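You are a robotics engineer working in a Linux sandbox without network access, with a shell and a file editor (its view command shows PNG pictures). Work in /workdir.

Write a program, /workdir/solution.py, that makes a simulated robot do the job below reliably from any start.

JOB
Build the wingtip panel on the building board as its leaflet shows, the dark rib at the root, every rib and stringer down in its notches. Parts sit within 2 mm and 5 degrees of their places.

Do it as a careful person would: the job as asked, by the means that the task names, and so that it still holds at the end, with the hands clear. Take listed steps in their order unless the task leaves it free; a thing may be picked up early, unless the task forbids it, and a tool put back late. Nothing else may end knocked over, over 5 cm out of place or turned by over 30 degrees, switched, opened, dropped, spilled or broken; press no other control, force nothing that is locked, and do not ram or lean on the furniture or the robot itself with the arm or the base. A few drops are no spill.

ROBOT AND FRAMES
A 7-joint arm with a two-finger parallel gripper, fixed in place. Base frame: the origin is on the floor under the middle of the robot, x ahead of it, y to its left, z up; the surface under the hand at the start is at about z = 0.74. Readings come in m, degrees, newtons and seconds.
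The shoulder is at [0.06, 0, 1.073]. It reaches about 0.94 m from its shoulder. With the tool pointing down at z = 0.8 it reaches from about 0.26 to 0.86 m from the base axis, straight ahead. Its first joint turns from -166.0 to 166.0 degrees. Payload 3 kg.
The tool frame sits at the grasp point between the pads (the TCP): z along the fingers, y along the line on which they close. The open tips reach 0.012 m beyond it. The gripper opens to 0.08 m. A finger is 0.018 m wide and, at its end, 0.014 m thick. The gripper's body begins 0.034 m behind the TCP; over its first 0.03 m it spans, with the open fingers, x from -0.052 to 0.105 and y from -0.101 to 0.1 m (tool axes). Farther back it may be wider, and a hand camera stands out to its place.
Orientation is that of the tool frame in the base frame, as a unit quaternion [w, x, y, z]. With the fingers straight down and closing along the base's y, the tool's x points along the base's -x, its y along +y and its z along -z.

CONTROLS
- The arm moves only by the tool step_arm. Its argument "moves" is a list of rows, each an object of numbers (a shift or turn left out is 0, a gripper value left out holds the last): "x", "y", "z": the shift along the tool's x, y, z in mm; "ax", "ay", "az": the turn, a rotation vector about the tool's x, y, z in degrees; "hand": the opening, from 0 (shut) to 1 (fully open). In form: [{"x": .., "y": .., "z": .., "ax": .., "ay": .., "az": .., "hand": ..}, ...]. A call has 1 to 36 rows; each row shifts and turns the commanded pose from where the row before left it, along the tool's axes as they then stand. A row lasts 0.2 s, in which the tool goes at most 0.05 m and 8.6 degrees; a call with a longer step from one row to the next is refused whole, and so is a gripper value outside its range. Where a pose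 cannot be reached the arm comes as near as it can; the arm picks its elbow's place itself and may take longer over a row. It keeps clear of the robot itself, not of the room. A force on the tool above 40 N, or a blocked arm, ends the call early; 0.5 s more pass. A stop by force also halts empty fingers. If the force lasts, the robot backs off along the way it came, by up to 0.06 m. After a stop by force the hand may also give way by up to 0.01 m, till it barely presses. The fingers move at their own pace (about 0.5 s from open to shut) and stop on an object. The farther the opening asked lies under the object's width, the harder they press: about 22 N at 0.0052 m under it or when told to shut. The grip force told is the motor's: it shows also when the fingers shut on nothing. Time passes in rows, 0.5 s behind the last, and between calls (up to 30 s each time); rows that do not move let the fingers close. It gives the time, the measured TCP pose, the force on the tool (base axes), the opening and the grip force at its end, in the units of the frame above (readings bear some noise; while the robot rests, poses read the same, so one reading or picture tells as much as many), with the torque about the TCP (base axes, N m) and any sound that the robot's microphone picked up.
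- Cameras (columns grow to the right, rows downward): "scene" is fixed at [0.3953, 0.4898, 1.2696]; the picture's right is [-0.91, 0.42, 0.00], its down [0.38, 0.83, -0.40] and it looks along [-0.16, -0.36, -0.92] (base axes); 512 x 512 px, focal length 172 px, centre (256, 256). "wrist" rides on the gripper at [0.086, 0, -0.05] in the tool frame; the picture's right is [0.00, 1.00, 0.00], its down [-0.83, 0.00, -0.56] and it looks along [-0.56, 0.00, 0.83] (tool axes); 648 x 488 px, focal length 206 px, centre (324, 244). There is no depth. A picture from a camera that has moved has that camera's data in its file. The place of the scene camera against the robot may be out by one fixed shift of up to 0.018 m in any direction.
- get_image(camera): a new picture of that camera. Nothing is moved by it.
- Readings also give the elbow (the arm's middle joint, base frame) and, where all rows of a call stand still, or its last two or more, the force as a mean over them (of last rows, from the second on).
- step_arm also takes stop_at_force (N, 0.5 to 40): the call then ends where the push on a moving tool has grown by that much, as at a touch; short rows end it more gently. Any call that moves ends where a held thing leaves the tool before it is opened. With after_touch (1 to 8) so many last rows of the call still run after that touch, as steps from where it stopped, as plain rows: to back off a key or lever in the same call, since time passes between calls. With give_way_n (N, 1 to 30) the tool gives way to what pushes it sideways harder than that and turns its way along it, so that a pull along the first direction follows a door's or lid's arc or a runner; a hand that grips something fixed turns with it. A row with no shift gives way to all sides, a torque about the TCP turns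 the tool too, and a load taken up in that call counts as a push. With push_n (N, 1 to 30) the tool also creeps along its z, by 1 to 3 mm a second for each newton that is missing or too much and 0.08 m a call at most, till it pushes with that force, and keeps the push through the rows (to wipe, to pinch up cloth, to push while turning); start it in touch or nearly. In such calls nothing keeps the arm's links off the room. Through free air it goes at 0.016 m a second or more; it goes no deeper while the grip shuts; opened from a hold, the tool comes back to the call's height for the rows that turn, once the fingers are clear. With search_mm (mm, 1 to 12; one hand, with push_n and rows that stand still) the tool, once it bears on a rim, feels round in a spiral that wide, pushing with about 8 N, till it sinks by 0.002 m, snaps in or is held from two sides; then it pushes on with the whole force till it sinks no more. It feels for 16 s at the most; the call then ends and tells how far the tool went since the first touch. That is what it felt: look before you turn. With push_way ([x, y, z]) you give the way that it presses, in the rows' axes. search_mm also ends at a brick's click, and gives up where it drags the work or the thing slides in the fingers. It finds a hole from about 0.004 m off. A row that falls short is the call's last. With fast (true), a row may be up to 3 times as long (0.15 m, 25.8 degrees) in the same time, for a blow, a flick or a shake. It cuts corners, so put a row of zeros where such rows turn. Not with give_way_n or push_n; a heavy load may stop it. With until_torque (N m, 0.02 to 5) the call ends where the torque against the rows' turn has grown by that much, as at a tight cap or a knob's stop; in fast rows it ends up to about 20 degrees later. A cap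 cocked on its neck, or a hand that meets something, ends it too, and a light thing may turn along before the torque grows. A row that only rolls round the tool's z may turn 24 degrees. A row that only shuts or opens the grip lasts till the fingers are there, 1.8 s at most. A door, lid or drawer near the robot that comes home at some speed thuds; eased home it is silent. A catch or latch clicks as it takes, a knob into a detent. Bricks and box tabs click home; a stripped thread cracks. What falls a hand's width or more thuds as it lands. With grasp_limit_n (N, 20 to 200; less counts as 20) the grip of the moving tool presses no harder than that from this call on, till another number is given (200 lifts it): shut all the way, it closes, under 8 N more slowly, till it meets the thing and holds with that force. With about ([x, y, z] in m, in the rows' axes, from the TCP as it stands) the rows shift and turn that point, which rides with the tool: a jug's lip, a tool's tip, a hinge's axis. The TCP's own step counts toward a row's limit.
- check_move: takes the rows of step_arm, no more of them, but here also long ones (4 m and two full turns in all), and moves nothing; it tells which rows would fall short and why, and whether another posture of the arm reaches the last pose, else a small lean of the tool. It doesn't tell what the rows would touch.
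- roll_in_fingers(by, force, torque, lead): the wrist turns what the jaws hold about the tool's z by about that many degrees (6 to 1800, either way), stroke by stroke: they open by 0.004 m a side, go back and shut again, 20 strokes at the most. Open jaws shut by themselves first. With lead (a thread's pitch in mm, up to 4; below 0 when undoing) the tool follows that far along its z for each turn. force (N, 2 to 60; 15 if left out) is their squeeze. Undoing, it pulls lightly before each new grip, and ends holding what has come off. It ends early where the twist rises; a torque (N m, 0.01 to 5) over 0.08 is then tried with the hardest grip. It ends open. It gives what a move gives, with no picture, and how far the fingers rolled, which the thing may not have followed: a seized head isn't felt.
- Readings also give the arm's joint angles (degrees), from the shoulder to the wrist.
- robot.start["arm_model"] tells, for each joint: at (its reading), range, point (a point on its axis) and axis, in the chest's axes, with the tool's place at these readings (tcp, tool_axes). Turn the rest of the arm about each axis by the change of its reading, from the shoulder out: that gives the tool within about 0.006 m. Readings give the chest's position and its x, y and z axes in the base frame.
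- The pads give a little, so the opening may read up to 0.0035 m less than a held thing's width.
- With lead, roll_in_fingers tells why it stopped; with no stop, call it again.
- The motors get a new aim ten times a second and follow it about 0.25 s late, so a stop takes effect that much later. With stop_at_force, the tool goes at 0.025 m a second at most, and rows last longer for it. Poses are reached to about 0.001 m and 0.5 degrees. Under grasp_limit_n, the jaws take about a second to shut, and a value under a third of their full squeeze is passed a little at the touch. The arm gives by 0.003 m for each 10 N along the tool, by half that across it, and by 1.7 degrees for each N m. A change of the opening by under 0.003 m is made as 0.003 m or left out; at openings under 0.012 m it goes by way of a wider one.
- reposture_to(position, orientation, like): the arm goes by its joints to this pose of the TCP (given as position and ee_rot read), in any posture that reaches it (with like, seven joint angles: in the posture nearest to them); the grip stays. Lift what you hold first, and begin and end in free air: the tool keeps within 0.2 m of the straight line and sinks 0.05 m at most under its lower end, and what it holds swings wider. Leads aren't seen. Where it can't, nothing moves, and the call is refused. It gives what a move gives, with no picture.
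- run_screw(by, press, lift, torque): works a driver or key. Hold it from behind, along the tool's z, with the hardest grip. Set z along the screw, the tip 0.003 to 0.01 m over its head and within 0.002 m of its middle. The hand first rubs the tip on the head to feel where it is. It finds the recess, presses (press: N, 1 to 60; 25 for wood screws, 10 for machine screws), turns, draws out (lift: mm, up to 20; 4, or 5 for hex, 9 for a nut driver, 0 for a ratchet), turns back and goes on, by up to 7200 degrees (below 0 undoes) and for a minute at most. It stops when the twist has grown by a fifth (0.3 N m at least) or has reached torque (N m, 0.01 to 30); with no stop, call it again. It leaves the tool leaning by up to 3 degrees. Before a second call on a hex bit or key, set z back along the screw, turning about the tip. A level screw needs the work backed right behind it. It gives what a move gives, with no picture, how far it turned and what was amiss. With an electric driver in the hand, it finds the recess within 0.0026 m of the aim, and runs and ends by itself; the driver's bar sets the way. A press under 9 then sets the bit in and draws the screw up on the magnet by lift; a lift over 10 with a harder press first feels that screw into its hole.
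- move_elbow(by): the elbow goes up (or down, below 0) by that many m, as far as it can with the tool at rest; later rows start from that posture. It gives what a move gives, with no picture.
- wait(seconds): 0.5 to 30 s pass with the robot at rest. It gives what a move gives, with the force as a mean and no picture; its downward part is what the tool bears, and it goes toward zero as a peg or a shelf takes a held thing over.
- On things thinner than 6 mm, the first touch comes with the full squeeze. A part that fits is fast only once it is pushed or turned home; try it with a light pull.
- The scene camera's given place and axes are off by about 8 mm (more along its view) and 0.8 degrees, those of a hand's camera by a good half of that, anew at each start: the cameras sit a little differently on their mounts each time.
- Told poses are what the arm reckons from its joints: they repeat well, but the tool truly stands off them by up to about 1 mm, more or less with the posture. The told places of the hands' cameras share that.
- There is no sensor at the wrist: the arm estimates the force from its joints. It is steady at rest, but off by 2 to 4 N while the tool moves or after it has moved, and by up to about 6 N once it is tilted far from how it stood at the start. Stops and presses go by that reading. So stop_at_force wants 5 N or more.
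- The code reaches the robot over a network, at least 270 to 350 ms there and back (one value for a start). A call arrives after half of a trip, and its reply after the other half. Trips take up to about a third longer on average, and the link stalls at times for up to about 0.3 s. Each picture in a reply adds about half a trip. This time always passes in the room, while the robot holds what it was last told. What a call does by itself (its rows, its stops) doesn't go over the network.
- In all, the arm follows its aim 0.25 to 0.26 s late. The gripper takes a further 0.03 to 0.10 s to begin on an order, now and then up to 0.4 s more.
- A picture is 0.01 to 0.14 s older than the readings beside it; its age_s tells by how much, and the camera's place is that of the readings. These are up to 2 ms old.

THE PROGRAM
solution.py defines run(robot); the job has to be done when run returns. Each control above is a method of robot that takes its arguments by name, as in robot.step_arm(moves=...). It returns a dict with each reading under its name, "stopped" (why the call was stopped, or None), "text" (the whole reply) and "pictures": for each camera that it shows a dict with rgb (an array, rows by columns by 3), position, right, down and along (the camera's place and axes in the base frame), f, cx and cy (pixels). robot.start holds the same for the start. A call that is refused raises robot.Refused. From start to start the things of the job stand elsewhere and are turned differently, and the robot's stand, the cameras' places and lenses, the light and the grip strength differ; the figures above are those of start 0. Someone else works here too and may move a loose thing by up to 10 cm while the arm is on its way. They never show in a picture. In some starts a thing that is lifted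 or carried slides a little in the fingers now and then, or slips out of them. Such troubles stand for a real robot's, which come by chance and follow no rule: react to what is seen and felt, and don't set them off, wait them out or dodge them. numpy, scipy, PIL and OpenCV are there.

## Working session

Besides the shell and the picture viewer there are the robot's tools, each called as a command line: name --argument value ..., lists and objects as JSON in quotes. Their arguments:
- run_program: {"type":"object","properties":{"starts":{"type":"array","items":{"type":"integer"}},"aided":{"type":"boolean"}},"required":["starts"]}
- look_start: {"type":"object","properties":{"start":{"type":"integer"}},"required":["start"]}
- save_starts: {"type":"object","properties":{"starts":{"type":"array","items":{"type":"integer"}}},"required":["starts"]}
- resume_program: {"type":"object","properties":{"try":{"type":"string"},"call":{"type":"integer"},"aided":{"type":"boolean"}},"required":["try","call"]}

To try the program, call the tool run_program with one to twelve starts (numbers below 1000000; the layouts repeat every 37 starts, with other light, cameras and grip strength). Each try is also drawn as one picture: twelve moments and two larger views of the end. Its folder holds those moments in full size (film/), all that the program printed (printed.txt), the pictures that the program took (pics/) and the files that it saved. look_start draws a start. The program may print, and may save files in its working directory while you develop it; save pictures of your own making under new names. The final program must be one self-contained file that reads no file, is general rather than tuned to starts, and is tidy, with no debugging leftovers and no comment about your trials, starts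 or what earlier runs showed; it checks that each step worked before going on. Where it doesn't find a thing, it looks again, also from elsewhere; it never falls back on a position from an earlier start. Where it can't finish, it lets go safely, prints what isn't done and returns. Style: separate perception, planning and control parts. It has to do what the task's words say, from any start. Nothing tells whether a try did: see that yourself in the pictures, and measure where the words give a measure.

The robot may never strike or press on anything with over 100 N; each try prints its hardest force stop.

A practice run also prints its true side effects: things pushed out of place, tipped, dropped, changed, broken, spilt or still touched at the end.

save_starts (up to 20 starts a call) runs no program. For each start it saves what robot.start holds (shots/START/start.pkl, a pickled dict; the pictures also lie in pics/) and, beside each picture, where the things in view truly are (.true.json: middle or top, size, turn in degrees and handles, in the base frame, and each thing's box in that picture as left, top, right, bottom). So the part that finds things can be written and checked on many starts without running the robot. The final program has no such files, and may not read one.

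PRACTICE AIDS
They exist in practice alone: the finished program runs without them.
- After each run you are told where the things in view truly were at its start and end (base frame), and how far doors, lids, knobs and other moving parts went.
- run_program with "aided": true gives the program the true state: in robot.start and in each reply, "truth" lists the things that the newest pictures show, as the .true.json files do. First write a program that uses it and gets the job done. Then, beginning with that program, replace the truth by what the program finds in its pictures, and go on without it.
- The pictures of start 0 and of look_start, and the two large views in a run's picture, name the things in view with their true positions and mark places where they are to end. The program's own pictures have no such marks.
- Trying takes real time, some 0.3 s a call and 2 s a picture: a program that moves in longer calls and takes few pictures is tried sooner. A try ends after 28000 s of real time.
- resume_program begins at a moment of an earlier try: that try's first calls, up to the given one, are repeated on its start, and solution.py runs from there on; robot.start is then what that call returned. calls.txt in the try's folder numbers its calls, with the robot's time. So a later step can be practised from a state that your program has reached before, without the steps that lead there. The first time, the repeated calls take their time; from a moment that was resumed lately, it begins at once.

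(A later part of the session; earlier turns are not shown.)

```bash
cd /workdir && ls && wc -l dev/*.py && cat dev/a_geometry.py dev/b_models.py
```

```text
an.py
ba1.py
ba2.py
build.py
dev
lay.py
lib.py
mont.py
mot.py
pics
runs
shots
shp.py
solution.py
start0
t1.py
t2.py
t3.py
t4.py
t5.py
t6.py
tp.py
v
  196 dev/a_geometry.py
  131 dev/b_models.py
   40 dev/base.py
  199 dev/c_fit.py
   22 dev/e1.py
   39 dev/e2.py
   31 dev/e3.py
  151 dev/e_plan.py
   56 dev/f_control.py
   59 dev/x.py
  924 total
"""Builds the wingtip panel on its building board.

Lengths are in mm and angles in degrees, except at the robot's interface.  A pose is a
4 x 4 matrix.  A part's frame has its origin in the middle of its foot, x along its length
and z up.  The board's frame lies in the plan, x from root to tip, y toward the leading edge.
"""
import itertools
from dataclasses import dataclass, field

import cv2
import numpy as np
from scipy.optimize import least_squares
from scipy.spatial import cKDTree
from scipy.spatial.transform import Rotation

# ======================================================================================
# Geometry
# ======================================================================================


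def pose(x=0.0, y=0.0, z=0.0, roll=0.0, pitch=0.0, yaw=0.0):
    T = np.eye(4)
    T[:3, :3] = Rotation.from_euler("ZYX", [yaw, pitch, roll], degrees=True).as_matrix()
    T[:3, 3] = x, y, z
    return T


def from_step(step):
    """The pose for a shift and a rotation vector."""
    T = np.eye(4)
    T[:3, :3] = Rotation.from_rotvec(np.asarray(step[3:], float), degrees=True).as_matrix()
    T[:3, 3] = step[:3]
    return T


def to_step(T):
    return np.r_[T[:3, 3], Rotation.from_matrix(T[:3, :3]).as_rotvec(degrees=True)]


def inv(T):
    out = np.eye(4)
    out[:3, :3] = T[:3, :3].T
    out[:3, 3] = -T[:3, :3].T @ T[:3, 3]
    return out


def apply(T, points):
    return np.asarray(points, float) @ T[:3, :3].T + T[:3, 3]


def frame(axes, origin):
    """The pose whose axes are nearest to the given three."""
    u, _, vt = np.linalg.svd(np.column_stack(axes))
    T = np.eye(4)
    T[:3, :3], T[:3, 3] = u @ vt, origin
    return T


def shifted(T, x=0.0, y=0.0, z=0.0):
    """T moved along the base's axes."""
    return pose(x, y, z) @ T


def unit(v):
    return v / np.maximum(np.linalg.norm(v, axis=-1, keepdims=True), 1e-9)


def wrap(angle):
    return (angle + 180.0) % 360.0 - 180.0


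def yaw_of(T):
    return float(np.degrees(np.arctan2(T[1, 0], T[0, 0])))


def rectangle(a0, a1, b0, b1):
    return [(a0, b0), (a1, b0), (a1, b1), (a0, b1)]


class Prism:
    """An outline in one coordinate plane ("xy", "xz" or "yz"), drawn out along the third axis."""

    def __init__(self, plane, outline, low, high, holes=()):
        self.plane = ["xyz".index(c) for c in plane]
        self.axis = 3 - sum(self.plane)
        self.low, self.high = low, high
        self.loops = [self._wound(outline, 1)] + [self._wound(h, -1) for h in holes]
        self.starts = np.vstack(self.loops)
        self.sides = np.vstack([np.roll(p, -1, 0) - p for p in self.loops])
        self.corners = np.vstack([self._lift(self.loops[0], h) for h in (low, high)])
        self.box = self.corners.min(0), self.corners.max(0)

    @staticmethod
    def _wound(points, sign):
        p = np.array(points, float)
        q = np.roll(p, -1, 0)
        return p if sign * np.sum(p[:, 0] * q[:, 1] - p[:, 1] * q[:, 0]) > 0 else p[::-1]

    def _lift(self, flat, height):
        out = np.zeros(np.shape(flat)[:-1] + (3,))
        out[..., self.plane], out[..., self.axis] = flat, height
        return out

    def edges(self):
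        """Each edge as its two ends and the normals of the faces that meet in it."""
        for loop in self.loops:
            side = unit(np.roll(loop, -1, 0) - loop)
            normals = self._lift(np.column_stack([side[:, 1], -side[:, 0]]), 0.0)
            for i, corner in enumerate(loop):
                following = loop[(i + 1) % len(loop)]
                yield self._lift(corner, self.low), self._lift(corner, self.high), normals[i - 1], normals[i]
                for height, sign in ((self.low, -1.0), (self.high, 1.0)):
                    cap = self._lift([0, 0], sign)
                    yield self._lift(corner, height), self._lift(following, height), normals[i], cap

    def _encloses(self, flat):
        rel = flat[:, None] - self.starts
        with np.errstate(divide="ignore", invalid="ignore"):
            share = rel[..., 1] / self.sides[:, 1]
            spans = (rel[..., 1] >= 0) != (rel[..., 1] >= self.sides[:, 1])
            return np.sum(spans & (share * self.sides[:, 0] > rel[..., 0]), 1) % 2 == 1

    def contains(self, points):
        height = points[:, self.axis]
        return (height > self.low) & (height < self.high) & self._encloses(points[:, self.plane])

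    def blocks(self, eye, points):
        """Which of the straight ways from the eye to the points pass through it."""
        way = points - eye
        way[np.abs(way) < 1e-9] = 1e-9
        a, b = (self.box[0] - eye) / way, (self.box[1] - eye) / way
        enter, leave = np.minimum(a, b).max(1).clip(0, None), np.maximum(a, b).min(1).clip(None, 1)
        hit = leave > enter
        if hit.any():
            start = (eye + way[hit] * (enter[hit, None] + 1e-6))[:, self.plane]
            run = (way[hit] * (leave - enter)[hit, None])[:, None, self.plane]
            rel = self.starts - start[:, None]
            with np.errstate(divide="ignore", invalid="ignore"):
                det = run[..., 0] * self.sides[:, 1] - run[..., 1] * self.sides[:, 0]
                s = (rel[..., 0] * self.sides[:, 1] - rel[..., 1] * self.sides[:, 0]) / det
                t = (rel[..., 0] * run[..., 1] - rel[..., 1] * run[..., 0]) / det
            hit[hit] = ((s > 0) & (s < 1) & (t >= 0) & (t <= 1)).any(1) | self._encloses(start)
        return hit


def block(x0, x1, y0, y1, z0, z1):
    return Prism("xy", rectangle(x0, x1, y0, y1), z0, z1)


class Shape:
    """A union of prisms, with sample points along its edges and along lines printed on it."""

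    SPACING = 2.0

    def __init__(self, prisms, borders=(), lines=()):
        self.prisms = prisms
        self.corners = np.vstack([p.corners for p in prisms])
        self.low, self.high = self.corners.min(0), self.corners.max(0)
        up = np.array([0.0, 0.0, 1.0])
        rows = [self._along(*edge, 0) for p in prisms for edge in p.edges()]
        rows += [self._along(a, b, up, up, kind) for kind, marks in ((1, borders), (2, lines)) for a, b in marks]
        rows = np.vstack(rows)
        point, first, second = rows[:, 0:3], rows[:, 6:9], rows[:, 9:12]
        inward_first, inward_second = (unit(a * np.sum(a * b, 1, keepdims=True) - b)
                                       for a, b in ((first, second), (second, first)))
        covered = (self.contains(point + 0.02 * first + 0.2 * inward_first)
                   | self.contains(point + 0.02 * second + 0.2 * inward_second))
        rows = rows[~covered]
        self.points, self.tangents = rows[:, 0:3], rows[:, 3:6]
        self.normals = rows[:, 6:9], rows[:, 9:12]
        self.lengths, self.is_line = rows[:, 12], rows[:, 13] == 2
        self.is_sharp = (rows[:, 13] > 0) | (np.sum(self.normals[0] * self.normals[1], 1) < 0.5)

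    def _along(self, a, b, first, second, kind):
        a, b = np.asarray(a, float), np.asarray(b, float)
        length = np.linalg.norm(b - a)
        count = int(round(length / self.SPACING)) if length > 1.5 else 0
        points = a + np.outer((np.arange(count) + 0.5) / max(count, 1), b - a)
        rest = np.r_[unit(b - a), first, second, length / max(count, 1), kind]
        return np.hstack([points, np.tile(rest, (count, 1))])

    def contains(self, points):
        return np.any([p.contains(points) for p in self.prisms], 0)

    def blocks(self, eye, points):
        return np.any([p.blocks(eye, points) for p in self.prisms], 0)


@dataclass(eq=False)
class Body:
    shape: Shape
    pose: np.ndarray

    def moved(self, T):
        return Body(self.shape, T @ self.pose)

# ======================================================================================
# The kit, the furniture of the job and the gripper
# ======================================================================================

STATIONS = (-140.0, -84.0, -28.0, 28.0, 84.0, 140.0)
HALF_SPAN, HALF_CHORD = 158.0, 71.5
NOTCH = 4.6
TABLE_Z = 740.0
BOARD_THICKNESS, BRACKET_HEIGHT, REST_HEIGHT, RACK_FLOOR = 16.0, 9.0, 14.0, 8.0
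LANES = {"trailing edge": (-75.0, 22.0), "leading edge": (73.0, 16.0), "spar": (19.0, 6.0)}
STRINGER_SEATS = ((-21.0, 16.0), (43.9, 21.9))
RACK_SLOTS = (-85.0, -51.0, -17.0, 17.0, 51.0, 85.0)
LEAFLET_SIZE, LEAFLET_LEAN = (420.0, 193.0, 265.0), 30.0


def notched_strip(whole, notched):
    cuts = [-HALF_SPAN] + [x + side * NOTCH / 2 for x in STATIONS for side in (-1, 1)] + [HALF_SPAN]
    return Shape([whole] + [Prism("yz", notched, a, b) for a, b in zip(cuts[::2], cuts[1::2])])


def leading_edge_shape():
    nose = [(-1, 0), (4.3, 0), (7, 2), (8, 6), (7, 10.5), (3.3, 13.9), (-1, 16.4)]
    return notched_strip(Prism("yz", nose, -HALF_SPAN, HALF_SPAN), [(-8, 0), (-1, 0), (-1, 16.4), (-8, 19)])


def trailing_edge_shape():
    tail = [(-11, 0), (3, 0), (3, 8.5), (-11, 4)]
    return notched_strip(Prism("yz", tail, -HALF_SPAN, HALF_SPAN), [(3, 0), (11, 0), (11, 10.8), (3, 8.5)])


def spar_shape():
    return notched_strip(block(-HALF_SPAN, HALF_SPAN, -3, 3, 0, 11), rectangle(-3, 3, 11, 22))


def rib_shape():
    outline = [(-71.5, 0), (-71.5, 8.4), (-24.4, 21.4), (-24.4, 15.9), (-17.6, 15.9), (-17.6, 23.1), (2, 27.6),
               (15, 29.2), (28, 29.8), (40.5, 28.2), (40.5, 21.9), (47.3, 21.9), (47.3, 27), (57, 24.6),
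               (65, 20.5), (71.5, 16.6), (71.5, 0), (22.3, 0), (22.3, 11.2), (15.7, 11.2), (15.7, 0)]
    turn = np.radians(np.arange(0, 360, 30))
    holes = [np.column_stack([x + r * np.cos(turn), z + r * np.sin(turn)])
             for x, z, r in ((-36.9, 8.8, 4.1), (-1, 12.8, 7.1), (32, 12.8, 5.1))]
    return Shape([Prism("xz", outline, -2.1, 2.1, holes)])


def board_shape():
    prisms, lines = [block(-180, 180, -106, 104, -BOARD_THICKNESS, -1)], []
    for middle, width in LANES.values():
        gap, out = width / 2 + 0.45, width / 2 + 6.3
        bracket = [(147.8, gap), (147.8, out), (169.7, out), (169.7, -out),
                   (147.8, -out), (147.8, -gap), (158.5, -gap), (158.5, gap)]
        prisms += [Prism("xy", [(end * x, middle + y) for x, y in bracket], 0, 8.2) for end in (-1, 1)]
        lines += [((-145, y, 0), (145, y, 0)) for y in (middle - width / 2, middle + width / 2)]
    lines += [((x + side, -71, 0), (x + side, 71, 0)) for x in STATIONS for side in (-2, 2)]
    paper = [(x, y, 0) for x, y in rectangle(-175.15, 175.15, -101.15, 99.15)]
    return Shape(prisms, borders=list(zip(paper, paper[1:] + paper[:1])), lines=lines)


def rack_shape():
    """The ribs stand along its x."""
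    prisms = [block(-80.8, 80.8, -100, 100, 0, 7.2)]
    prisms += [block(x - 2.4, x + 2.4, -100, 100, 7.2, 11.5) for x in (-77.1, 77.1)]
    prisms += [block(x - 5.5, x + 5.5, y + side - 2.1, y + side + 2.1, 7.2, 14)
               for x in (-51.3, 58.9) for y in RACK_SLOTS for side in (-5.2, 5.2)]
    return Shape(prisms)


def rest_shape():
    """The strips lie along its x."""
    prisms = [block(x - 12, x + 12, -95, 95, 0, 13.3) for x in (-112, 112)] + [block(-100, 100, -8.5, 8.5, 0, 3.8)]
    prisms += [block(x - 7.3, x + 7.3, y - 2.7, y + 2.7, 13.3, 21.2) for x in (-112, 112) for y in (-84.8, -71.6)]
    return Shape(prisms)


def gripper_bodies(tool, opening):
    return [Body(FINGER, tool @ pose(yaw=turn) @ pose(y=opening / 2)) for turn in (0, 180)] + [Body(PALM, tool)]


LEADING_EDGE, TRAILING_EDGE, SPAR, RIB = leading_edge_shape(), trailing_edge_shape(), spar_shape(), rib_shape()
STRINGER = Shape([block(-HALF_SPAN, HALF_SPAN, -3, 3, 0, 6)])
BOARD, RACK, REST = board_shape(), rack_shape(), rest_shape()
FINGER = Shape([Prism("yz", [(-0.7, 13), (15.5, 13), (15.5, -4), (28, -20), (28, -36), (9, -36), (9, -20),
                             (6, -7), (-0.7, -7)], -10.5, 10.5)])
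PALM = Shape([block(-30, 30, -101, 101, -60, -35)])


@dataclass(eq=False)
class Kind:
    """grip: the TCP's x and z in the part's frame.  entry: how far over its seat the part begins to engage."""
    name: str
    shape: Shape
    width: float
    grip: tuple
    entry: float
    grip_shifts: tuple = (0, -28, 28, -56, 56)
    rolls: tuple = (0, -3, 3, -6, 6)
    symmetric: bool = False

    @property
    def opening(self):
        return self.width + 13.0


TRAILING = Kind("trailing edge", TRAILING_EDGE, 22.0, (0, 12.0), BRACKET_HEIGHT)
LEADING = Kind("leading edge", LEADING_EDGE, 16.0, (0, 13.5), BRACKET_HEIGHT)
SLOTTED_SPAR = Kind("spar", SPAR, 6.0, (0, 20.0), BRACKET_HEIGHT, (0, -56, 56), (0,), True)
DARK_RIB = Kind("dark rib", RIB, 4.0, (-3, 23.5), 22.0, (0,), (0,))
PLAIN_RIB = Kind("rib", RIB, 4.0, (-3, 23.5), 22.0, (0,), (0,))
SQUARE_STRINGER = Kind("stringer", STRINGER, 6.0, (0, 13.0), 7.5, (0, -56, 56), (0,), True)


@dataclass(eq=False)
class Part(Body):
    kind: Kind = None


@dataclass(eq=False)
class Seat:
    """A part's place in the board's frame; once it is filled, the part's pose there as last seen."""
    kind: Kind
    place: np.ndarray
    filled: np.ndarray = None

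    def __str__(self):
        return f"{self.kind.name} at x {self.place[0, 3]:.0f}, y {self.place[1, 3]:.0f} mm"


def building_order():
    """The seats in the leaflet's order."""
    seats = [Seat(kind, pose(y=LANES[kind.name][0])) for kind in (TRAILING, LEADING, SLOTTED_SPAR)]
    seats += [Seat(PLAIN_RIB if x > STATIONS[0] else DARK_RIB, pose(x, yaw=90)) for x in STATIONS]
    return seats + [Seat(SQUARE_STRINGER, pose(y=y, z=z)) for y, z in STRINGER_SEATS]
```

```bash
cd /workdir && cat dev/c_fit.py dev/e_plan.py
```

```text
# ======================================================================================
# Perception: fitting shapes to the edges in pictures
# ======================================================================================


PIXEL_NOISE = 0.8


class View:
    """A picture, with the camera's pose as told and as corrected."""

    def __init__(self, picture, correction=np.eye(4), gripper=()):
        self.rgb = cv2.GaussianBlur(picture["rgb"].astype(np.float32), (0, 0), 0.6)
        self.size = np.array(self.rgb.shape[1::-1])
        self.focal = picture["f"]
        self.centre = np.array([picture["cx"], picture["cy"]]) - 0.5
        self.told = frame([picture[k] for k in ("right", "down", "along")], 1000 * np.asarray(picture["position"]))
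        self.pose = self.told @ correction
        self.gripper = list(gripper)

    def project(self, points):
        """The pixels and depths of points in the base frame."""
        local = apply(inv(self.pose), points)
        return self.focal * local[..., :2] / np.maximum(local[..., 2:], 1.0) + self.centre, local[..., 2]

    def colours(self, pixels):
        flat = np.clip(pixels, -9, 9999).reshape(len(pixels), -1, 2).astype(np.float32)
        values = cv2.remap(self.rgb, flat[..., 0], flat[..., 1], cv2.INTER_LINEAR, borderMode=cv2.BORDER_REPLICATE)
        return values.reshape(pixels.shape[:-1] + (3,))

    def sees(self, points, bodies=(), margin=4):
        """Which points are in the picture and hidden by neither the gripper nor the bodies."""
        pixels, depth = self.project(points)
        seen = (depth > 10) & np.all((pixels > margin) & (pixels < self.size - 1 - margin), 1)
        for body in self.gripper + list(bodies):
            if seen.any():
                back = inv(body.pose)
                seen[seen] = ~body.shape.blocks(apply(back, self.pose[:3, 3]), apply(back, points[seen]))
        return seen


class Outline:
    """The edge samples of some bodies that one view shows, and where the picture has edges near them."""

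    CROWDED = 2.6

    def __init__(self, view, bodies, others):
        self.view = view
        parts = [self._facing(b) for b in bodies]
        points, tangents, lifted, lengths, is_line, is_rim = (np.concatenate(c) for c in zip(*parts))
        pixels, _ = view.project(points)
        run = (view.project(points + 0.1 * tangents)[0] - pixels) / 0.1
        extent = np.linalg.norm(run, axis=1) * lengths
        keep = np.diff(np.floor(np.cumsum(np.minimum(extent / 2.5, 1.0))), prepend=0) > 0
        keep[keep] = view.sees(lifted[keep], list(bodies) + list(others))
        self.points, self.is_line, self.pixels = points[keep], is_line[keep], pixels[keep]
        self.along = unit(run[keep])
        self.across = self.along[:, ::-1] * [-1, 1]
        self.weights = self._uncrowded(np.maximum(extent[keep], 2.5), is_rim[keep]) * np.where(is_rim[keep], 1.0, 0.5)

    def _facing(self, body):
        shape, turn = body.shape, body.pose[:3, :3]
        to_eye = unit(apply(inv(body.pose), self.view.pose[:3, 3]) - shape.points)
        first, second = (np.sum(n * to_eye, 1) > 0 for n in shape.normals)
        keep = (first != second) | (first & shape.is_sharp)
        lifted = shape.points + 0.05 * (shape.normals[0] + shape.normals[1]) + 0.2 * to_eye
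        return (apply(body.pose, shape.points[keep]), shape.tangents[keep] @ turn.T, apply(body.pose, lifted[keep]),
                shape.lengths[keep], shape.is_line[keep], ((first != second) | shape.is_line)[keep])

    def _uncrowded(self, extent, is_rim):
        """Weights that fall where another edge runs so close by that the two blur into one."""
        weights = np.ones(len(self.pixels))
        pairs = cKDTree(self.pixels).query_pairs(7.0, output_type="ndarray") if len(weights) else np.zeros((0, 2), int)
        i, j = np.vstack([pairs, pairs[:, ::-1]]).T
        offset = self.pixels[j] - self.pixels[i]
        gap = np.abs(np.sum(offset * self.across[i], 1))
        beside = np.abs(np.sum(offset * self.along[i], 1)) < 0.6 * extent[j] + 0.5
        close = beside & (gap > 0.3) & (gap < self.CROWDED) & (np.abs(np.sum(self.along[i] * self.along[j], 1)) > 0.9)
        np.minimum.at(weights, i[close], np.where(is_rim[i[close]], 0.25, 0.05))
        return weights

    def __len__(self):
        return len(self.points)

    def scan(self, reach):
        """Reads how strong an edge or printed line is at each half pixel across the samples."""
        steps = np.arange(-reach - 2, reach + 2.25, 0.5)
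        line = self.pixels[:, None] + steps[:, None] * self.across[:, None]
        profile = sum(self.view.colours(line + k * self.along[:, None]) for k in (-1, 0, 1)) / 3
        edge = np.linalg.norm(profile[:, 5:-3] - profile[:, 3:-5], axis=2)
        grey = profile.sum(2) / np.sqrt(3)
        dip = np.minimum(grey[:, 8:], grey[:, :-8]) - grey[:, 4:-4]
        bend = (grey[:, 7:-1] + grey[:, 1:-7]) / 2 - grey[:, 4:-4]
        self.steps = steps[4:-4]
        self.strength = np.where(self.is_line[:, None], np.minimum(bend, 2.5 * dip).clip(0, None), edge)

    def nearest(self, spread):
        """Each sample's offset to its likeliest edge, in pixels, and how far to trust that."""
        left, middle, right = self.strength[:, :-2], self.strength[:, 1:-1], self.strength[:, 2:]
        score = np.sqrt(middle) * np.exp(-0.5 * (self.steps[1:-1] / spread) ** 2)
        score *= (middle >= left) & (middle > right) & (middle > 3.0)
        rows, best = np.arange(len(self)), score.argmax(1)
        left, middle, right = left[rows, best], middle[rows, best], right[rows, best]
        offset = self.steps[1:-1][best] + 0.25 * (right - left) / np.maximum(2 * middle - left - right, 1e-6)
        found = score[rows, best] > 0
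        return np.where(found, offset, 0.0), found * middle ** 2 / (middle ** 2 + 7.0 ** 2)

    def rates(self, T):
        """How far each sample moves across its edge for a step of the bodies in the frame T."""
        local = apply(inv(self.view.pose), self.points)
        slope = np.column_stack([self.across, -np.sum(self.across * local[:, :2], 1) / local[:, 2]])
        slope = (self.view.focal / local[:, 2:] * slope) @ self.view.pose[:3, :3].T @ T[:3, :3]
        return np.hstack([slope, np.radians(np.cross(apply(inv(T), self.points), slope))])


@dataclass
class Fit:
    pose: np.ndarray
    support: float = 0.0
    lengthwise: float = 0.0
    samples: float = 0.0
    information: np.ndarray = field(default_factory=lambda: np.zeros((6, 6)))


def slide(outlines, T, axes, spans):
    """The step along the given axes, within their spans, that lays the samples best on edges."""
    rates = np.vstack([o.rates(T)[:, axes] for o in outlines])
    weights = np.concatenate([o.weights for o in outlines])
    strength = np.vstack([o.strength for o in outlines])
    worth = (strength / (strength + 12.0)).astype(np.float32)
    worth = np.pad(worth - np.median(worth, axis=1, keepdims=True), ((0, 0), (1, 1)))
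    typical = np.maximum(np.percentile(np.abs(rates), 90, axis=0), 1e-3)
    grids = [np.linspace(-s, s, 2 * int(np.clip(s * r / 0.7, 1, 60 / len(axes) ** 1.5)) + 1)
             for s, r in zip(spans, typical)]
    steps = np.array(list(itertools.product(*grids)))
    index = np.clip(np.rint(2 * rates @ steps.T).astype(int) + worth.shape[1] // 2, 0, worth.shape[1] - 1)
    score = weights @ np.take_along_axis(worth, index, 1)
    score -= 0.02 * np.ptp(score) * np.sum((steps / spans) ** 2, 1)
    step = np.zeros(6)
    step[axes] = steps[score.argmax()]
    return step


def fit(views, bodies, leeway, others=(), search=(), expected=None, rounds=(3.0, 1.5, 1.0)):
    """Moves the bodies as one until their edges lie on the pictures' edges; gives the first body's pose.

    leeway: how far that pose may be off the expected one, for each axis of a step.
    search: pairs of axes and spans to be tried exhaustively first, one after another.
    """
    T = bodies[0].pose
    expected = T if expected is None else expected
    stiffness = np.diag(1.0 / np.square(leeway))

    def outlines_at(T, reach):
        placed = [b.moved(T @ inv(bodies[0].pose)) for b in bodies]
        found = [o for o in (Outline(v, placed, others) for v in views) if len(o) > 3]
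        for o in found:
            o.scan(reach)
        return found

    for axes, spans in search:
        outlines = outlines_at(T, 24)
        if outlines:
            T = T @ from_step(slide(outlines, T, list(axes), np.array(spans, float)))
    result = Fit(T)
    for spread in rounds:
        outlines = outlines_at(T, int(2 * spread + 1))
        if not outlines:
            return Fit(T)
        rates = np.vstack([o.rates(T) for o in outlines])
        weights = np.concatenate([o.weights for o in outlines])
        offsets, trust = np.hstack([o.nearest(spread) for o in outlines])
        astray, step = to_step(inv(expected) @ T), np.zeros(6)
        for scale in spread * np.array([1.0, 0.6, 0.4, 0.4]):
            w = weights * trust / (1 + ((offsets - rates @ step) / scale) ** 2) ** 2 / PIXEL_NOISE ** 2
            information = rates.T @ (rates * w[:, None])
            step = np.linalg.solve(information + stiffness, rates.T @ (w * offsets) - stiffness @ astray)
        T = T @ from_step(step)
        met = weights * (trust > 0.25) * np.exp(-0.5 * ((offsets - rates @ step) / 0.7) ** 2)
        crosswise = np.abs(rates[:, 0]) > 0.3 * np.linalg.norm(rates[:, :3], axis=1)
        result = Fit(T, met.sum() / weights.sum(), met[crosswise].sum() / (weights[crosswise].sum() + 1.0),
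                     weights.sum(), information)
    return result


def calibrate(views, seen, expected):
    """The hand camera's true place on its mount, and the board's pose, from that pose as each view saw it."""
    in_camera = [inv(v.pose) @ T for v, T in zip(views, seen)]

    def misfit(x):
        correction, board = from_step(x[:6]), expected @ from_step(x[6:])
        apart = [to_step(inv(board) @ v.told @ correction @ T) / (0.3, 0.3, 0.4, 0.15, 0.15, 0.06)
                 for v, T in zip(views, in_camera)]
        return np.concatenate(apart + [x / (5, 5, 5, 0.7, 0.7, 0.7, 50, 50, 0.5, 0.05, 0.05, 20)])

    x = least_squares(misfit, np.zeros(12), loss="soft_l1", f_scale=2.0).x
    return from_step(x[:6]), expected @ from_step(x[6:]), float(np.sqrt(np.mean(misfit(x) ** 2)))

# ======================================================================================
# Planning: reach, clearance, routes, viewpoints and grips
# ======================================================================================

DOWN = pose(pitch=180)
FINGERTIP = 12.7
TRAVEL_HEIGHT = 62.0


def hand(position, heading, pitch=0.0):
    """The tool pointing down with its camera looking toward the heading; pitch leans the fingers that way."""
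    return pose(*position, yaw=heading) @ pose(pitch=-pitch) @ DOWN


def straight(start, goal, stride, turn):
    step = to_step(inv(start) @ goal)
    count = int(np.ceil(max(np.linalg.norm(step[:3]) / stride, np.linalg.norm(step[3:]) / turn, 1e-6)))
    return [start @ from_step(step * k / count) for k in range(1, count + 1)]


def nearest_on(path, T):
    """The pose on a path of poses that is nearest to T."""
    steps = [(a, to_step(inv(a) @ b), to_step(inv(a) @ T)) for a, b in zip(path, path[1:])]
    poses = [a @ from_step(step * np.clip(step @ way / (step @ step + 1e-9), 0, 1)) for a, step, way in steps]
    return min(poses, key=lambda P: np.linalg.norm(to_step(inv(P) @ T)))


def lattice(*spans, pitch=24.0):
    return np.array(list(itertools.product(*(np.linspace(a, b, int((b - a) / pitch) + 2) for a, b in spans))))


class Planner:
    """Knows what the arm reaches and keeps the hand and its load off the leaflet."""

    HAND = np.vstack([lattice((-32, 32), (-101, 101), (-125, -34)), lattice((-52, 105), (-45, 45), (-110, -34)),
                      lattice((-60, 60), (-60, 60), (-290, -125), pitch=45), lattice((-9, 9), (-32, 32), (-34, 13))])

    def __init__(self, start, tool, mount):
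        model = start["arm_model"]
        chest = frame(start["chest axes"], 1000 * np.asarray(start["chest position"]))
        self.shoulder, elbow, wrist = apply(chest, 1000 * np.asarray(model["point"]))[[1, 3, 5]]
        self.span = np.linalg.norm(elbow - self.shoulder) + np.linalg.norm(wrist - elbow)
        self.wrist = apply(inv(tool), wrist)
        self.spin_zero = model["at"][6] + np.degrees(np.arctan2(self.wrist[1], self.wrist[0]))
        self.spin_middle, self.spin_reach = np.mean(model["range"][6]), np.ptp(model["range"][6]) / 2
        self.mount = mount
        self.table = TABLE_Z
        self.leaflet = None

    def bearing(self, point):
        return float(np.degrees(np.arctan2(point[1] - self.shoulder[1], point[0] - self.shoulder[0])))

    def spin(self, T):
        """The last joint's angle at this pose, from the middle of its range."""
        x, y, _ = apply(inv(T), self.shoulder)
        return wrap(self.spin_zero - np.degrees(np.arctan2(y, x)) - self.spin_middle)

    def slack(self, T):
        """How much farther the arm could stretch at this pose."""
        x, y, z = apply(inv(T), self.shoulder)
        return self.span - np.hypot(np.hypot(x, y) - np.hypot(*self.wrist[:2]), z - self.wrist[2])

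    def clearance(self, poses, load=None):
        """The least distance of the hand, and of the body that it holds, from the leaflet."""
        if self.leaflet is None:
            return np.inf
        points = self.HAND if load is None else np.vstack([self.HAND, apply(load.pose, load.shape.points[::9])])
        x, y, z = np.vstack([apply(inv(self.leaflet) @ T, points) for T in poses]).T
        front = z * np.sin(np.radians(LEAFLET_LEAN)) - y * np.cos(np.radians(LEAFLET_LEAN))
        return np.max([front, np.abs(x) - LEAFLET_SIZE[0] / 2, y - LEAFLET_SIZE[1], z - LEAFLET_SIZE[2]], 0).min()

    def strain(self, poses, load=None):
        """Grows as the poses come near the leaflet or the arm's limits; from about 1 on they are out of bounds."""
        shortfalls = [(60 - self.clearance(poses, load)) / 57, (40 - min(map(self.slack, poses))) / 34,
                      (max(abs(self.spin(T)) for T in poses) - self.spin_reach + 50) / 38]
        return float(np.sum(np.clip(shortfalls, 0, None) ** 4))

    def _polar(self, T):
        bearing, heading = self.bearing(T[:3, 3]), yaw_of(T @ DOWN)
        relative = wrap(heading - bearing + self.spin_middle) - self.spin_middle
        lean = to_step(inv(hand(T[:3, 3], heading)) @ T)[3:]
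        return np.r_[bearing, np.linalg.norm((T[:3, 3] - self.shoulder)[:2]), T[2, 3], relative, lean]

    def _from_polar(self, q):
        x, y, _ = self.shoulder + apply(pose(yaw=q[0]), (q[1], 0, 0))
        return hand((x, y, q[2]), q[0] + q[3]) @ from_step(np.r_[0, 0, 0, q[4:]])

    def _rows(self, corners):
        poses = []
        for a, b in zip(corners, corners[1:]):
            d = b - a
            way = np.linalg.norm([np.radians(d[0]) * max(a[1], b[1]), d[1], d[2]])
            count = int(np.ceil(max(way / 42.0, (abs(d[0] + d[3]) + np.linalg.norm(d[4:])) / 7.5) - 1e-3))
            poses += [self._from_polar(a + d * k / count) for k in range(1, count + 1)]
        return poses

    def route(self, start, goal, load=None):
        """A way up, across and down to the goal that swings inward where the leaflet is in the way."""
        a, b = self._polar(start), self._polar(goal)
        points = [(0, 0, FINGERTIP)] if load is None else apply(load.pose, load.shape.corners)
        hang = max(T[2, 3] - apply(T, points)[:, 2].min() for T in (start, goal))
        over_a, over_b = a.copy(), b.copy()
        over_a[2], over_b[2] = (max(q[2], self.table + TRAVEL_HEIGHT + hang) for q in (a, b))
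        routes = [self._rows([a, over_a, over_b, b])]
        for inward in (40, 90, 150, 220):
            in_a, in_b = over_a.copy(), over_b.copy()
            in_a[1] = in_b[1] = max(min(a[1], b[1]) - inward, 290)
            routes.append(self._rows([a, over_a, in_a, in_b, over_b, b]))
        wanted = min(30.0, self.clearance([start, goal], load) - 1.0)
        return max(routes, key=lambda poses: min(wanted, self.clearance(poses + [goal], load))) or [goal]

    def viewpoint(self, target, height, heading, ahead, pitch=0.0):
        """The tool's pose with its camera that high over the target and that many degrees short of it."""
        T = hand((0, 0, 0), heading, pitch)
        eye = apply(pose(*target, yaw=heading), (-height * np.tan(np.radians(ahead)), 0, height))
        return shifted(T, *(eye - (T @ self.mount)[:3, 3]))

    def easiest(self, poses):
        """The first of the poses that strains little, else the one that strains least."""
        return min(poses, key=lambda T: max(self.strain([T]), 0.2))

    def finger_room(self, tool, opening, bodies):
        """The least sideways gap between the fingers, on their way down, and the bodies."""
        x, y, z = np.vstack([apply(inv(tool) @ b.pose, b.shape.points) for b in bodies]).T
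        thickness = 14 + np.clip(-4 - z, 0, 16) * 0.75
        outside = np.max([np.abs(x) - 9, np.abs(y) - opening / 2 - thickness, opening / 2 - np.abs(y),
                          z - FINGERTIP + 1.0], 0)
        return outside.min()

    def grip(self, part, goal, others, refused=()):
        """The tool's pose to take the part so that it can be set down at the goal, and the roll there."""
        kind, best = part.kind, (np.inf, None, None)
        turns = (0, 180) if kind.symmetric else (0,)
        for shift, flip, pitch, turn in itertools.product(kind.grip_shifts, (0, 180), (0, -7, -14), turns):
            held = hand((kind.grip[0] + shift, 0, kind.grip[1] + 9 * np.sin(np.radians(-pitch))), flip, pitch)
            load = Body(kind.shape, inv(held))
            cost = abs(shift) / 150 + abs(pitch) / 25 + 0.03 * (flip == 0)
            if cost > best[0]:
                continue
            picks = [(self.strain([T]) + abs(roll) / 25, T) for roll in (0, -4, 4, -8, 8)
                     for T in [part.pose @ held @ pose(roll=roll)]]
            pick_cost, pick = min(picks, key=lambda c: c[0])
            places = [(self.strain([goal @ pose(yaw=turn) @ pose(roll=roll) @ held], load) + (roll / 7) ** 2, roll)
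                      for roll in kind.rolls]
            place_cost, roll = min(places)
            cost += pick_cost + place_cost + (max(0.0, 3 - self.finger_room(pick, kind.opening, others)) / 2) ** 2
            cost += sum(np.linalg.norm(to_step(inv(pick) @ T)) < 15 for T in refused)
            if cost < best[0]:
                best = (cost, pick, pose(yaw=turn) @ pose(roll=roll))
        return best
```

```bash
cd /workdir && cat dev/f_control.py dev/x.py dev/e3.py build.py lib.py tp.py lay.py
```

```text
# ======================================================================================
# Control
# ======================================================================================


class Arm:
    """Moves the tool through poses in the base frame and keeps the latest readings."""

    FULL_OPENING = 80.0
    ROWS_PER_CALL = 36

    def __init__(self, robot):
        self.robot = robot
        self._note(robot.start)
        self.command = self.tool
        self.offset = np.zeros(3)

    def _note(self, reply):
        w, x, y, z = reply["ee_rot"]
        self.tool = np.eye(4)
        self.tool[:3, :3] = Rotation.from_quat([x, y, z, w]).as_matrix()
        self.tool[:3, 3] = 1000 * np.asarray(reply["position"])
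        self.opening = 1000 * reply["grip_width"]
        self.force = np.asarray(reply["contact_force"], float)
        self.torque = np.asarray(reply["ft_torque"], float)
        self.joints = np.asarray(reply["joint angles"], float)
        self.reply = reply

    def run(self, poses, opening=None, **options):
        """Goes through the poses, one a row; gives the reason if the robot stopped early."""
        for first in range(0, len(poses), self.ROWS_PER_CALL):
            path = [self.command] + poses[first:first + self.ROWS_PER_CALL]
            rows = [dict(zip(("x", "y", "z", "ax", "ay", "az"), map(float, to_step(inv(a) @ b))))
                    for a, b in zip(path, path[1:])]
            self.command = path[-1]
            if opening is not None:
                rows[0]["hand"] = float(np.clip(opening / self.FULL_OPENING, 0, 1))
            self._note(self.robot.step_arm(moves=rows, **options))
            if self.reply["stopped"]:
                self.command = nearest_on(path, self.tool)
                return self.reply["stopped"]
        return None

    def line(self, goal, stride=40.0, turn=7.0, rest=1, **options):
        """Goes straight to the goal with at most that stride and turn in a row."""
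        return self.run(straight(self.command, goal, stride, turn) + [goal] * rest, **options)

    def set_opening(self, opening, **options):
        return self.run([self.command], opening, **options)

    def wait(self, seconds=0.5):
        self._note(self.robot.wait(seconds=seconds))

    def picture(self, camera):
        return self.robot.get_image(camera=camera)["pictures"][camera]

np.set_printoptions(suppress=True,linewidth=200,precision=2)
class X:
    def __init__(s,robot):
        s.r=robot; s.arm=Arm(robot); st=robot.start; m=st['arm_model']
        tool0=frame(list((np.array(st['chest axes']).T@np.array(m['tool_axes']).T).T),1000*np.array(st['position']))
        s.mount=inv(tool0)@View(st['pictures']['wrist']).told; s.cal=np.eye(4); s.arm.command=tool0
        s.truth=st['truth'] if isinstance(st['truth'],list) else st['truth']['things']
    def true(s,name):
        return [pose(*(1000*np.array(t['centre'][:2])),1000*t['foot_top_z'][0],yaw=t['yaw']) for t in s.truth if t['name']==name]
    def view(s):
        v=View(s.arm.picture('wrist'),s.cal); v.tool=v.told@inv(s.mount); v.dt=to_step(inv(s.arm.tool)@v.tool); v.tool[:3,3]=s.arm.tool[:3,3]; v.gripper=gripper_bodies(v.tool,s.arm.opening); return v
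    def go(s,T,**k):
        r=s.arm.line(T,**k); s.log('go',T,r); return r
    def log(s,tag,T=None,r=None):
        a=s.arm; print(tag,'err' ,to_step(inv(T if T is not None else a.command)@a.tool),'z',a.tool[2,3].round(1),'F',a.force,'M',a.torque,'w',a.opening,a.reply['gripper_force'],r or '',a.reply['clock'],[l for l in a.reply['text'].split('\n') if 'sound' in l.lower()] or '')
    def lookpose(s,target,height,heading,pitch=0,ahead=10):
        T=hand((0,0,0),heading,pitch); cam=T@s.mount
        d=np.array([np.cos(np.radians(heading)),np.sin(np.radians(heading)),0])
        eye=np.array(target)+[0,0,height]-d*height*np.tan(np.radians(ahead))
        return shifted(T,*(eye-cam[:3,3]))
    def heading(s,p,yaw):
        az=np.degrees(np.arctan2(p[1],p[0]-60))
        return min((yaw,yaw+180),key=lambda h:abs(wrap(h-az-45)))
    def calib(s):
        B=s.true('building board')[0]@pose(y=1,z=16); y=yaw_of(B); c=B[:3,3]
        h=s.heading(c,y); az=np.degrees(np.arctan2(c[1],c[0]-60)); h=az+wrap(h-az)
        views=[];seen=[]
        for hd,ht,pt,ah in ((az,230,0,15),(az-90,200,0,20),(az,170,-20,0),(az+90,200,0,20)):
            s.go(s.lookpose(c,ht,hd,pt,ah),rest=2); v=s.view()
            f=fit([v],[Body(BOARD,B)],[10,10,6,1,1,2],search=[((0,1),(12,12)),((2,5),(8,2)),((0,1),(4,4))])
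            print('board',to_step(inv(B)@f.pose),f.support); views.append(v); seen.append(f.pose)
        s.cal,s.B,rms=calibrate(views,seen,B); print('cal',to_step(s.cal),'board',to_step(inv(B)@s.B),rms)
    def settle(s,goal,tol=(0.2,0.15,0.06),tries=12):
        a=s.arm; rng=np.random.default_rng(0); bias=np.zeros(2)
        a.line(goal,stride=10)
        for k in range(tries):
            e=to_step(inv(goal)@a.tool); print('   settle',k,e)
            okp=abs(e[0])<tol[0] and abs(e[1])<tol[1]; oky=abs(e[5])<tol[2]
            if okp and oky: return
            out=np.zeros(6)
            if not okp: out[:2]=unit(rng.normal(size=2))*rng.uniform(1.5,2.5)
            if not oky: out[5]=rng.uniform(0.6,1.4)*rng.choice([-1,1])
            a.run([goal@from_step(out),goal])
    def held(s,sh,H,tag='held',goal=None):
        v=s.view(); f=fit([v],[Body(sh,v.tool@H)],[1,1,1,2,2,1])
        print('  ',tag,to_step(inv(v.tool@H)@f.pose),round(f.support,2),round(f.lengthwise,2),'dt',v.dt,'' if goal is None else ('rel',to_step(inv(goal)@f.pose)))
        return inv(v.tool)@f.pose,v,f
    def dither(s,T,depth,lead=2.5):
        a=s.arm; seat=T[2,3]-depth; stuck=0; centre=T.copy(); phase=0
        for k in range(30):
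            z0=a.tool[2,3]; z=max(seat-2,z0-lead); C=shifted(centre,z=z-centre[2,3])
            rows=[C]
            if stuck:
                r=min(0.4+0.3*stuck,1.6)
                rows+=[C@pose(r*np.cos(t),r*np.sin(t)) for t in phase+np.arange(6)*np.pi/3]+[C]; phase+=1
            a.run(rows); s.log(f'   d{k} stuck{stuck} left {a.tool[2,3]-seat:.1f}')
            if a.tool[2,3]<seat+0.7: return True
            stuck=0 if a.tool[2,3]<z0-1.3 else stuck+1
            if stuck>5: return False
import pickle
np.set_printoptions(suppress=True,linewidth=200,precision=2)
def run(robot):
    st=robot.start; arm=Arm(robot); m=st['arm_model']
    tool0=frame(list((np.array(st['chest axes']).T@np.array(m['tool_axes']).T).T),1000*np.array(st['position']))
    arm.command=tool0
    mount=inv(tool0)@View(st['pictures']['wrist']).told; P=Planner(st,tool0,mount)
    truth={}; log=[]
    def note(r):
        t=r['truth'] if isinstance(r['truth'],list) else r['truth']['things']
        for x in t: truth[(x['name'],tuple(x['centre']))]=x
    def tp(name): return [pose(*(1000*np.array(t['centre'][:2])),1000*t['foot_top_z'][0],yaw=t['yaw']) for t in truth.values() if t['name']==name]
    def look(tag,T):
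        r=arm.run(P.route(arm.command,T)+[T]); rep=robot.get_image(camera='wrist'); note(rep)
        print(tag,r,to_step(inv(T)@arm.tool),arm.joints,round(P.spin(T)+P.spin_middle),round(P.slack(T)),round(P.clearance([T])),to_step(inv(mount)@inv(arm.tool)@View(rep['pictures']['wrist']).told))
        log.append((tag,arm.tool,arm.opening,rep['pictures']['wrist']))
    def overview(b):
        return hand(P.shoulder*[1,1,0]+apply(pose(yaw=b),(330,0,1090)),b,12)
    note(st); b0=P.bearing(tool0[:3,3])
    look('over0',overview(b0))
    B=tp('building board')[0]@pose(y=1,z=16); c=B[:3,3]; az=P.bearing(c)
    look('over1',overview(az))
    P.leaflet=tp('leaflet')[0]@pose(y=-96.5)
    for hd,ht,ah,pt in ((az,230,15,0),(az-75,200,20,0),(az+75,200,20,0),(az+150,200,20,0)):
        look('board',P.viewpoint(c,ht,hd,ah,pt))
    for name in ('strip rest','rib holder'):
        if not tp(name): print('no',name); continue
        T=tp(name)[0]; c=T[:3,3]; az=P.bearing(c)
        look(name,P.easiest([P.viewpoint(c,260,az+d,a) for a in (15,25) for d in (0,-30,30)]))
        look(name,P.easiest([P.viewpoint(c,220,az+d,a) for a in (20,30) for d in (70,-70)]))
    pickle.dump(dict(log=log,truth=list(truth.values()),start={k:v for k,v in st.items()},mount=mount),open('survey.pkl','wb'))
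import sys,glob
src=''.join(open(f).read().rstrip('\n')+'\n\n\n' for f in sorted(glob.glob('/workdir/dev/[a-y]_*.py'))).rstrip('\n')+'\n'
for extra in sys.argv[1:]: src+='\n\n'+open('/workdir/dev/'+extra).read()
open('/workdir/solution.py','w').write(src)
import glob,pickle,json,time,sys
src=''.join(open(f).read() for f in sorted(glob.glob('/workdir/dev/[a-y]_*.py')))
open('/workdir/v/_all.py','w').write(src)
exec(compile(src,'/workdir/v/_all.py','exec'))
np.set_printoptions(suppress=True,linewidth=200,precision=2)
def loadpic(d,n):
    return list(pickle.load(open(f'{d}/{n}.pkl','rb'))['pictures'].values())[0]
def draw(view,groups,sc=2,crop=None,gain=1.3,others=()):
    im=cv2.resize(np.clip(view.rgb[...,::-1]*gain,0,255).astype(np.uint8),None,fx=sc,fy=sc,interpolation=cv2.INTER_CUBIC)
    allb=list(groups)+list(others)
    for b in groups:
        o=Outline(view,[b],[x for x in allb if x is not b])
        if len(o)==0: continue
        o.scan(3); off,tr=o.nearest(1.0)
        for p,w,f,t in zip(o.pixels,o.weights,off,tr):
            c=(255,128,0) if w<0.2 else (0,255,0) if t>0.25 and abs(f)<0.7 else (0,0,255)
            cv2.circle(im,tuple(int(x) for x in np.rint(((p+0.5)*sc-0.5)*16)),12,c,-1,cv2.LINE_AA,4)
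    if crop: im=im[int(crop[1]*sc):int(crop[3]*sc),int(crop[0]*sc):int(crop[2]*sc)]
    return im
def tile(ims,cols,name='/workdir/v/a.png'):
    h=max(i.shape[0] for i in ims); w=max(i.shape[1] for i in ims)
    ims=[np.pad(i,((0,h-i.shape[0]),(0,w-i.shape[1]),(0,0))) for i in ims]
    while len(ims)%cols: ims.append(np.zeros_like(ims[0]))
    cv2.imwrite(name,np.vstack([np.hstack(ims[k:k+cols]) for k in range(0,len(ims),cols)]))
from lib import *
from lay import things
NAMES={'trailing edge strip':TRAILING,'leading edge strip':LEADING,'slotted spar':SLOTTED_SPAR,'dark root rib':DARK_RIB,'wing rib':PLAIN_RIB,'square stringer':SQUARE_STRINGER}
def tpose(t): return pose(*(1000*np.array(t['centre'][:2])),1000*t['foot_top_z'][0],yaw=t['yaw'])
def planner(i):
    st=pickle.load(open(f'shots/{i}/start.pkl','rb')); m=st['arm_model']
    tool0=frame(list((np.array(st['chest axes']).T@np.array(m['tool_axes']).T).T),1000*np.array(st['position']))
    return Planner(st,tool0,inv(tool0)@View(st['pictures']['wrist']).told),st,tool0
if __name__=='__main__':
  for i in range(37):
    P,st,tool0=planner(i); th=things(i); by={t['name']:t for t in th}
    if 'building board' not in by or 'leaflet' not in by: print(i,'missing',list(by)); continue
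    B=tpose(by['building board'])@pose(y=1,z=16); P.leaflet=tpose(by['leaflet'])@pose(y=-96.5)
    parts=[Part(NAMES[t['name']].shape,tpose(t)@pose(yaw=90 if 'rib' in t['name'] else 0),NAMES[t['name']]) for t in th if t['name'] in NAMES]
    out=f"{i} j7 {st['joint angles'][6]:.0f}/{P.spin(tool0)+P.spin_middle:.0f} L {to_step(inv(B)@P.leaflet)[[0,1,5]].round()} n{len(parts)}"; t0=time.time()
    for s in building_order():
        c=[p for p in parts if p.kind is s.kind]
        if not c: continue
        p=c[0]; parts.remove(p)
        cost,pick,adj=P.grip(p,B@s.place,parts or [Body(BOARD,B)])
        if cost>0.3:
            h=inv(p.pose)@pick; place=B@s.place@adj@h
            out+=f"\n     {s} c{cost:.1f} x{h[0,3]:.0f} lean{to_step(inv(hand((0,0,0),yaw_of(h@DOWN)))@h)[3:5].round()} roll{to_step(pose(yaw=-yaw_of(adj))@adj)[3]:.0f} pick(cl {P.clearance([pick]):.0f} sl {P.slack(pick):.0f} sp {P.spin(pick):.0f}) place(cl {P.clearance([place]):.0f} sl {P.slack(place):.0f} sp {P.spin(place):.0f})"
    print(out,f' t{time.time()-t0:.1f}')
import json,pickle,numpy as np,cv2
def things(i):
    out={}
    for c in ('scene','wrist'):
        t=json.load(open(f'shots/{i}/pics/000_{c}.true.json'))
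        for x in t['things']:
            out[(x['name'],tuple(x['centre']))]=x
    return list(out.values())
if __name__=='__main__':
    import matplotlib
```

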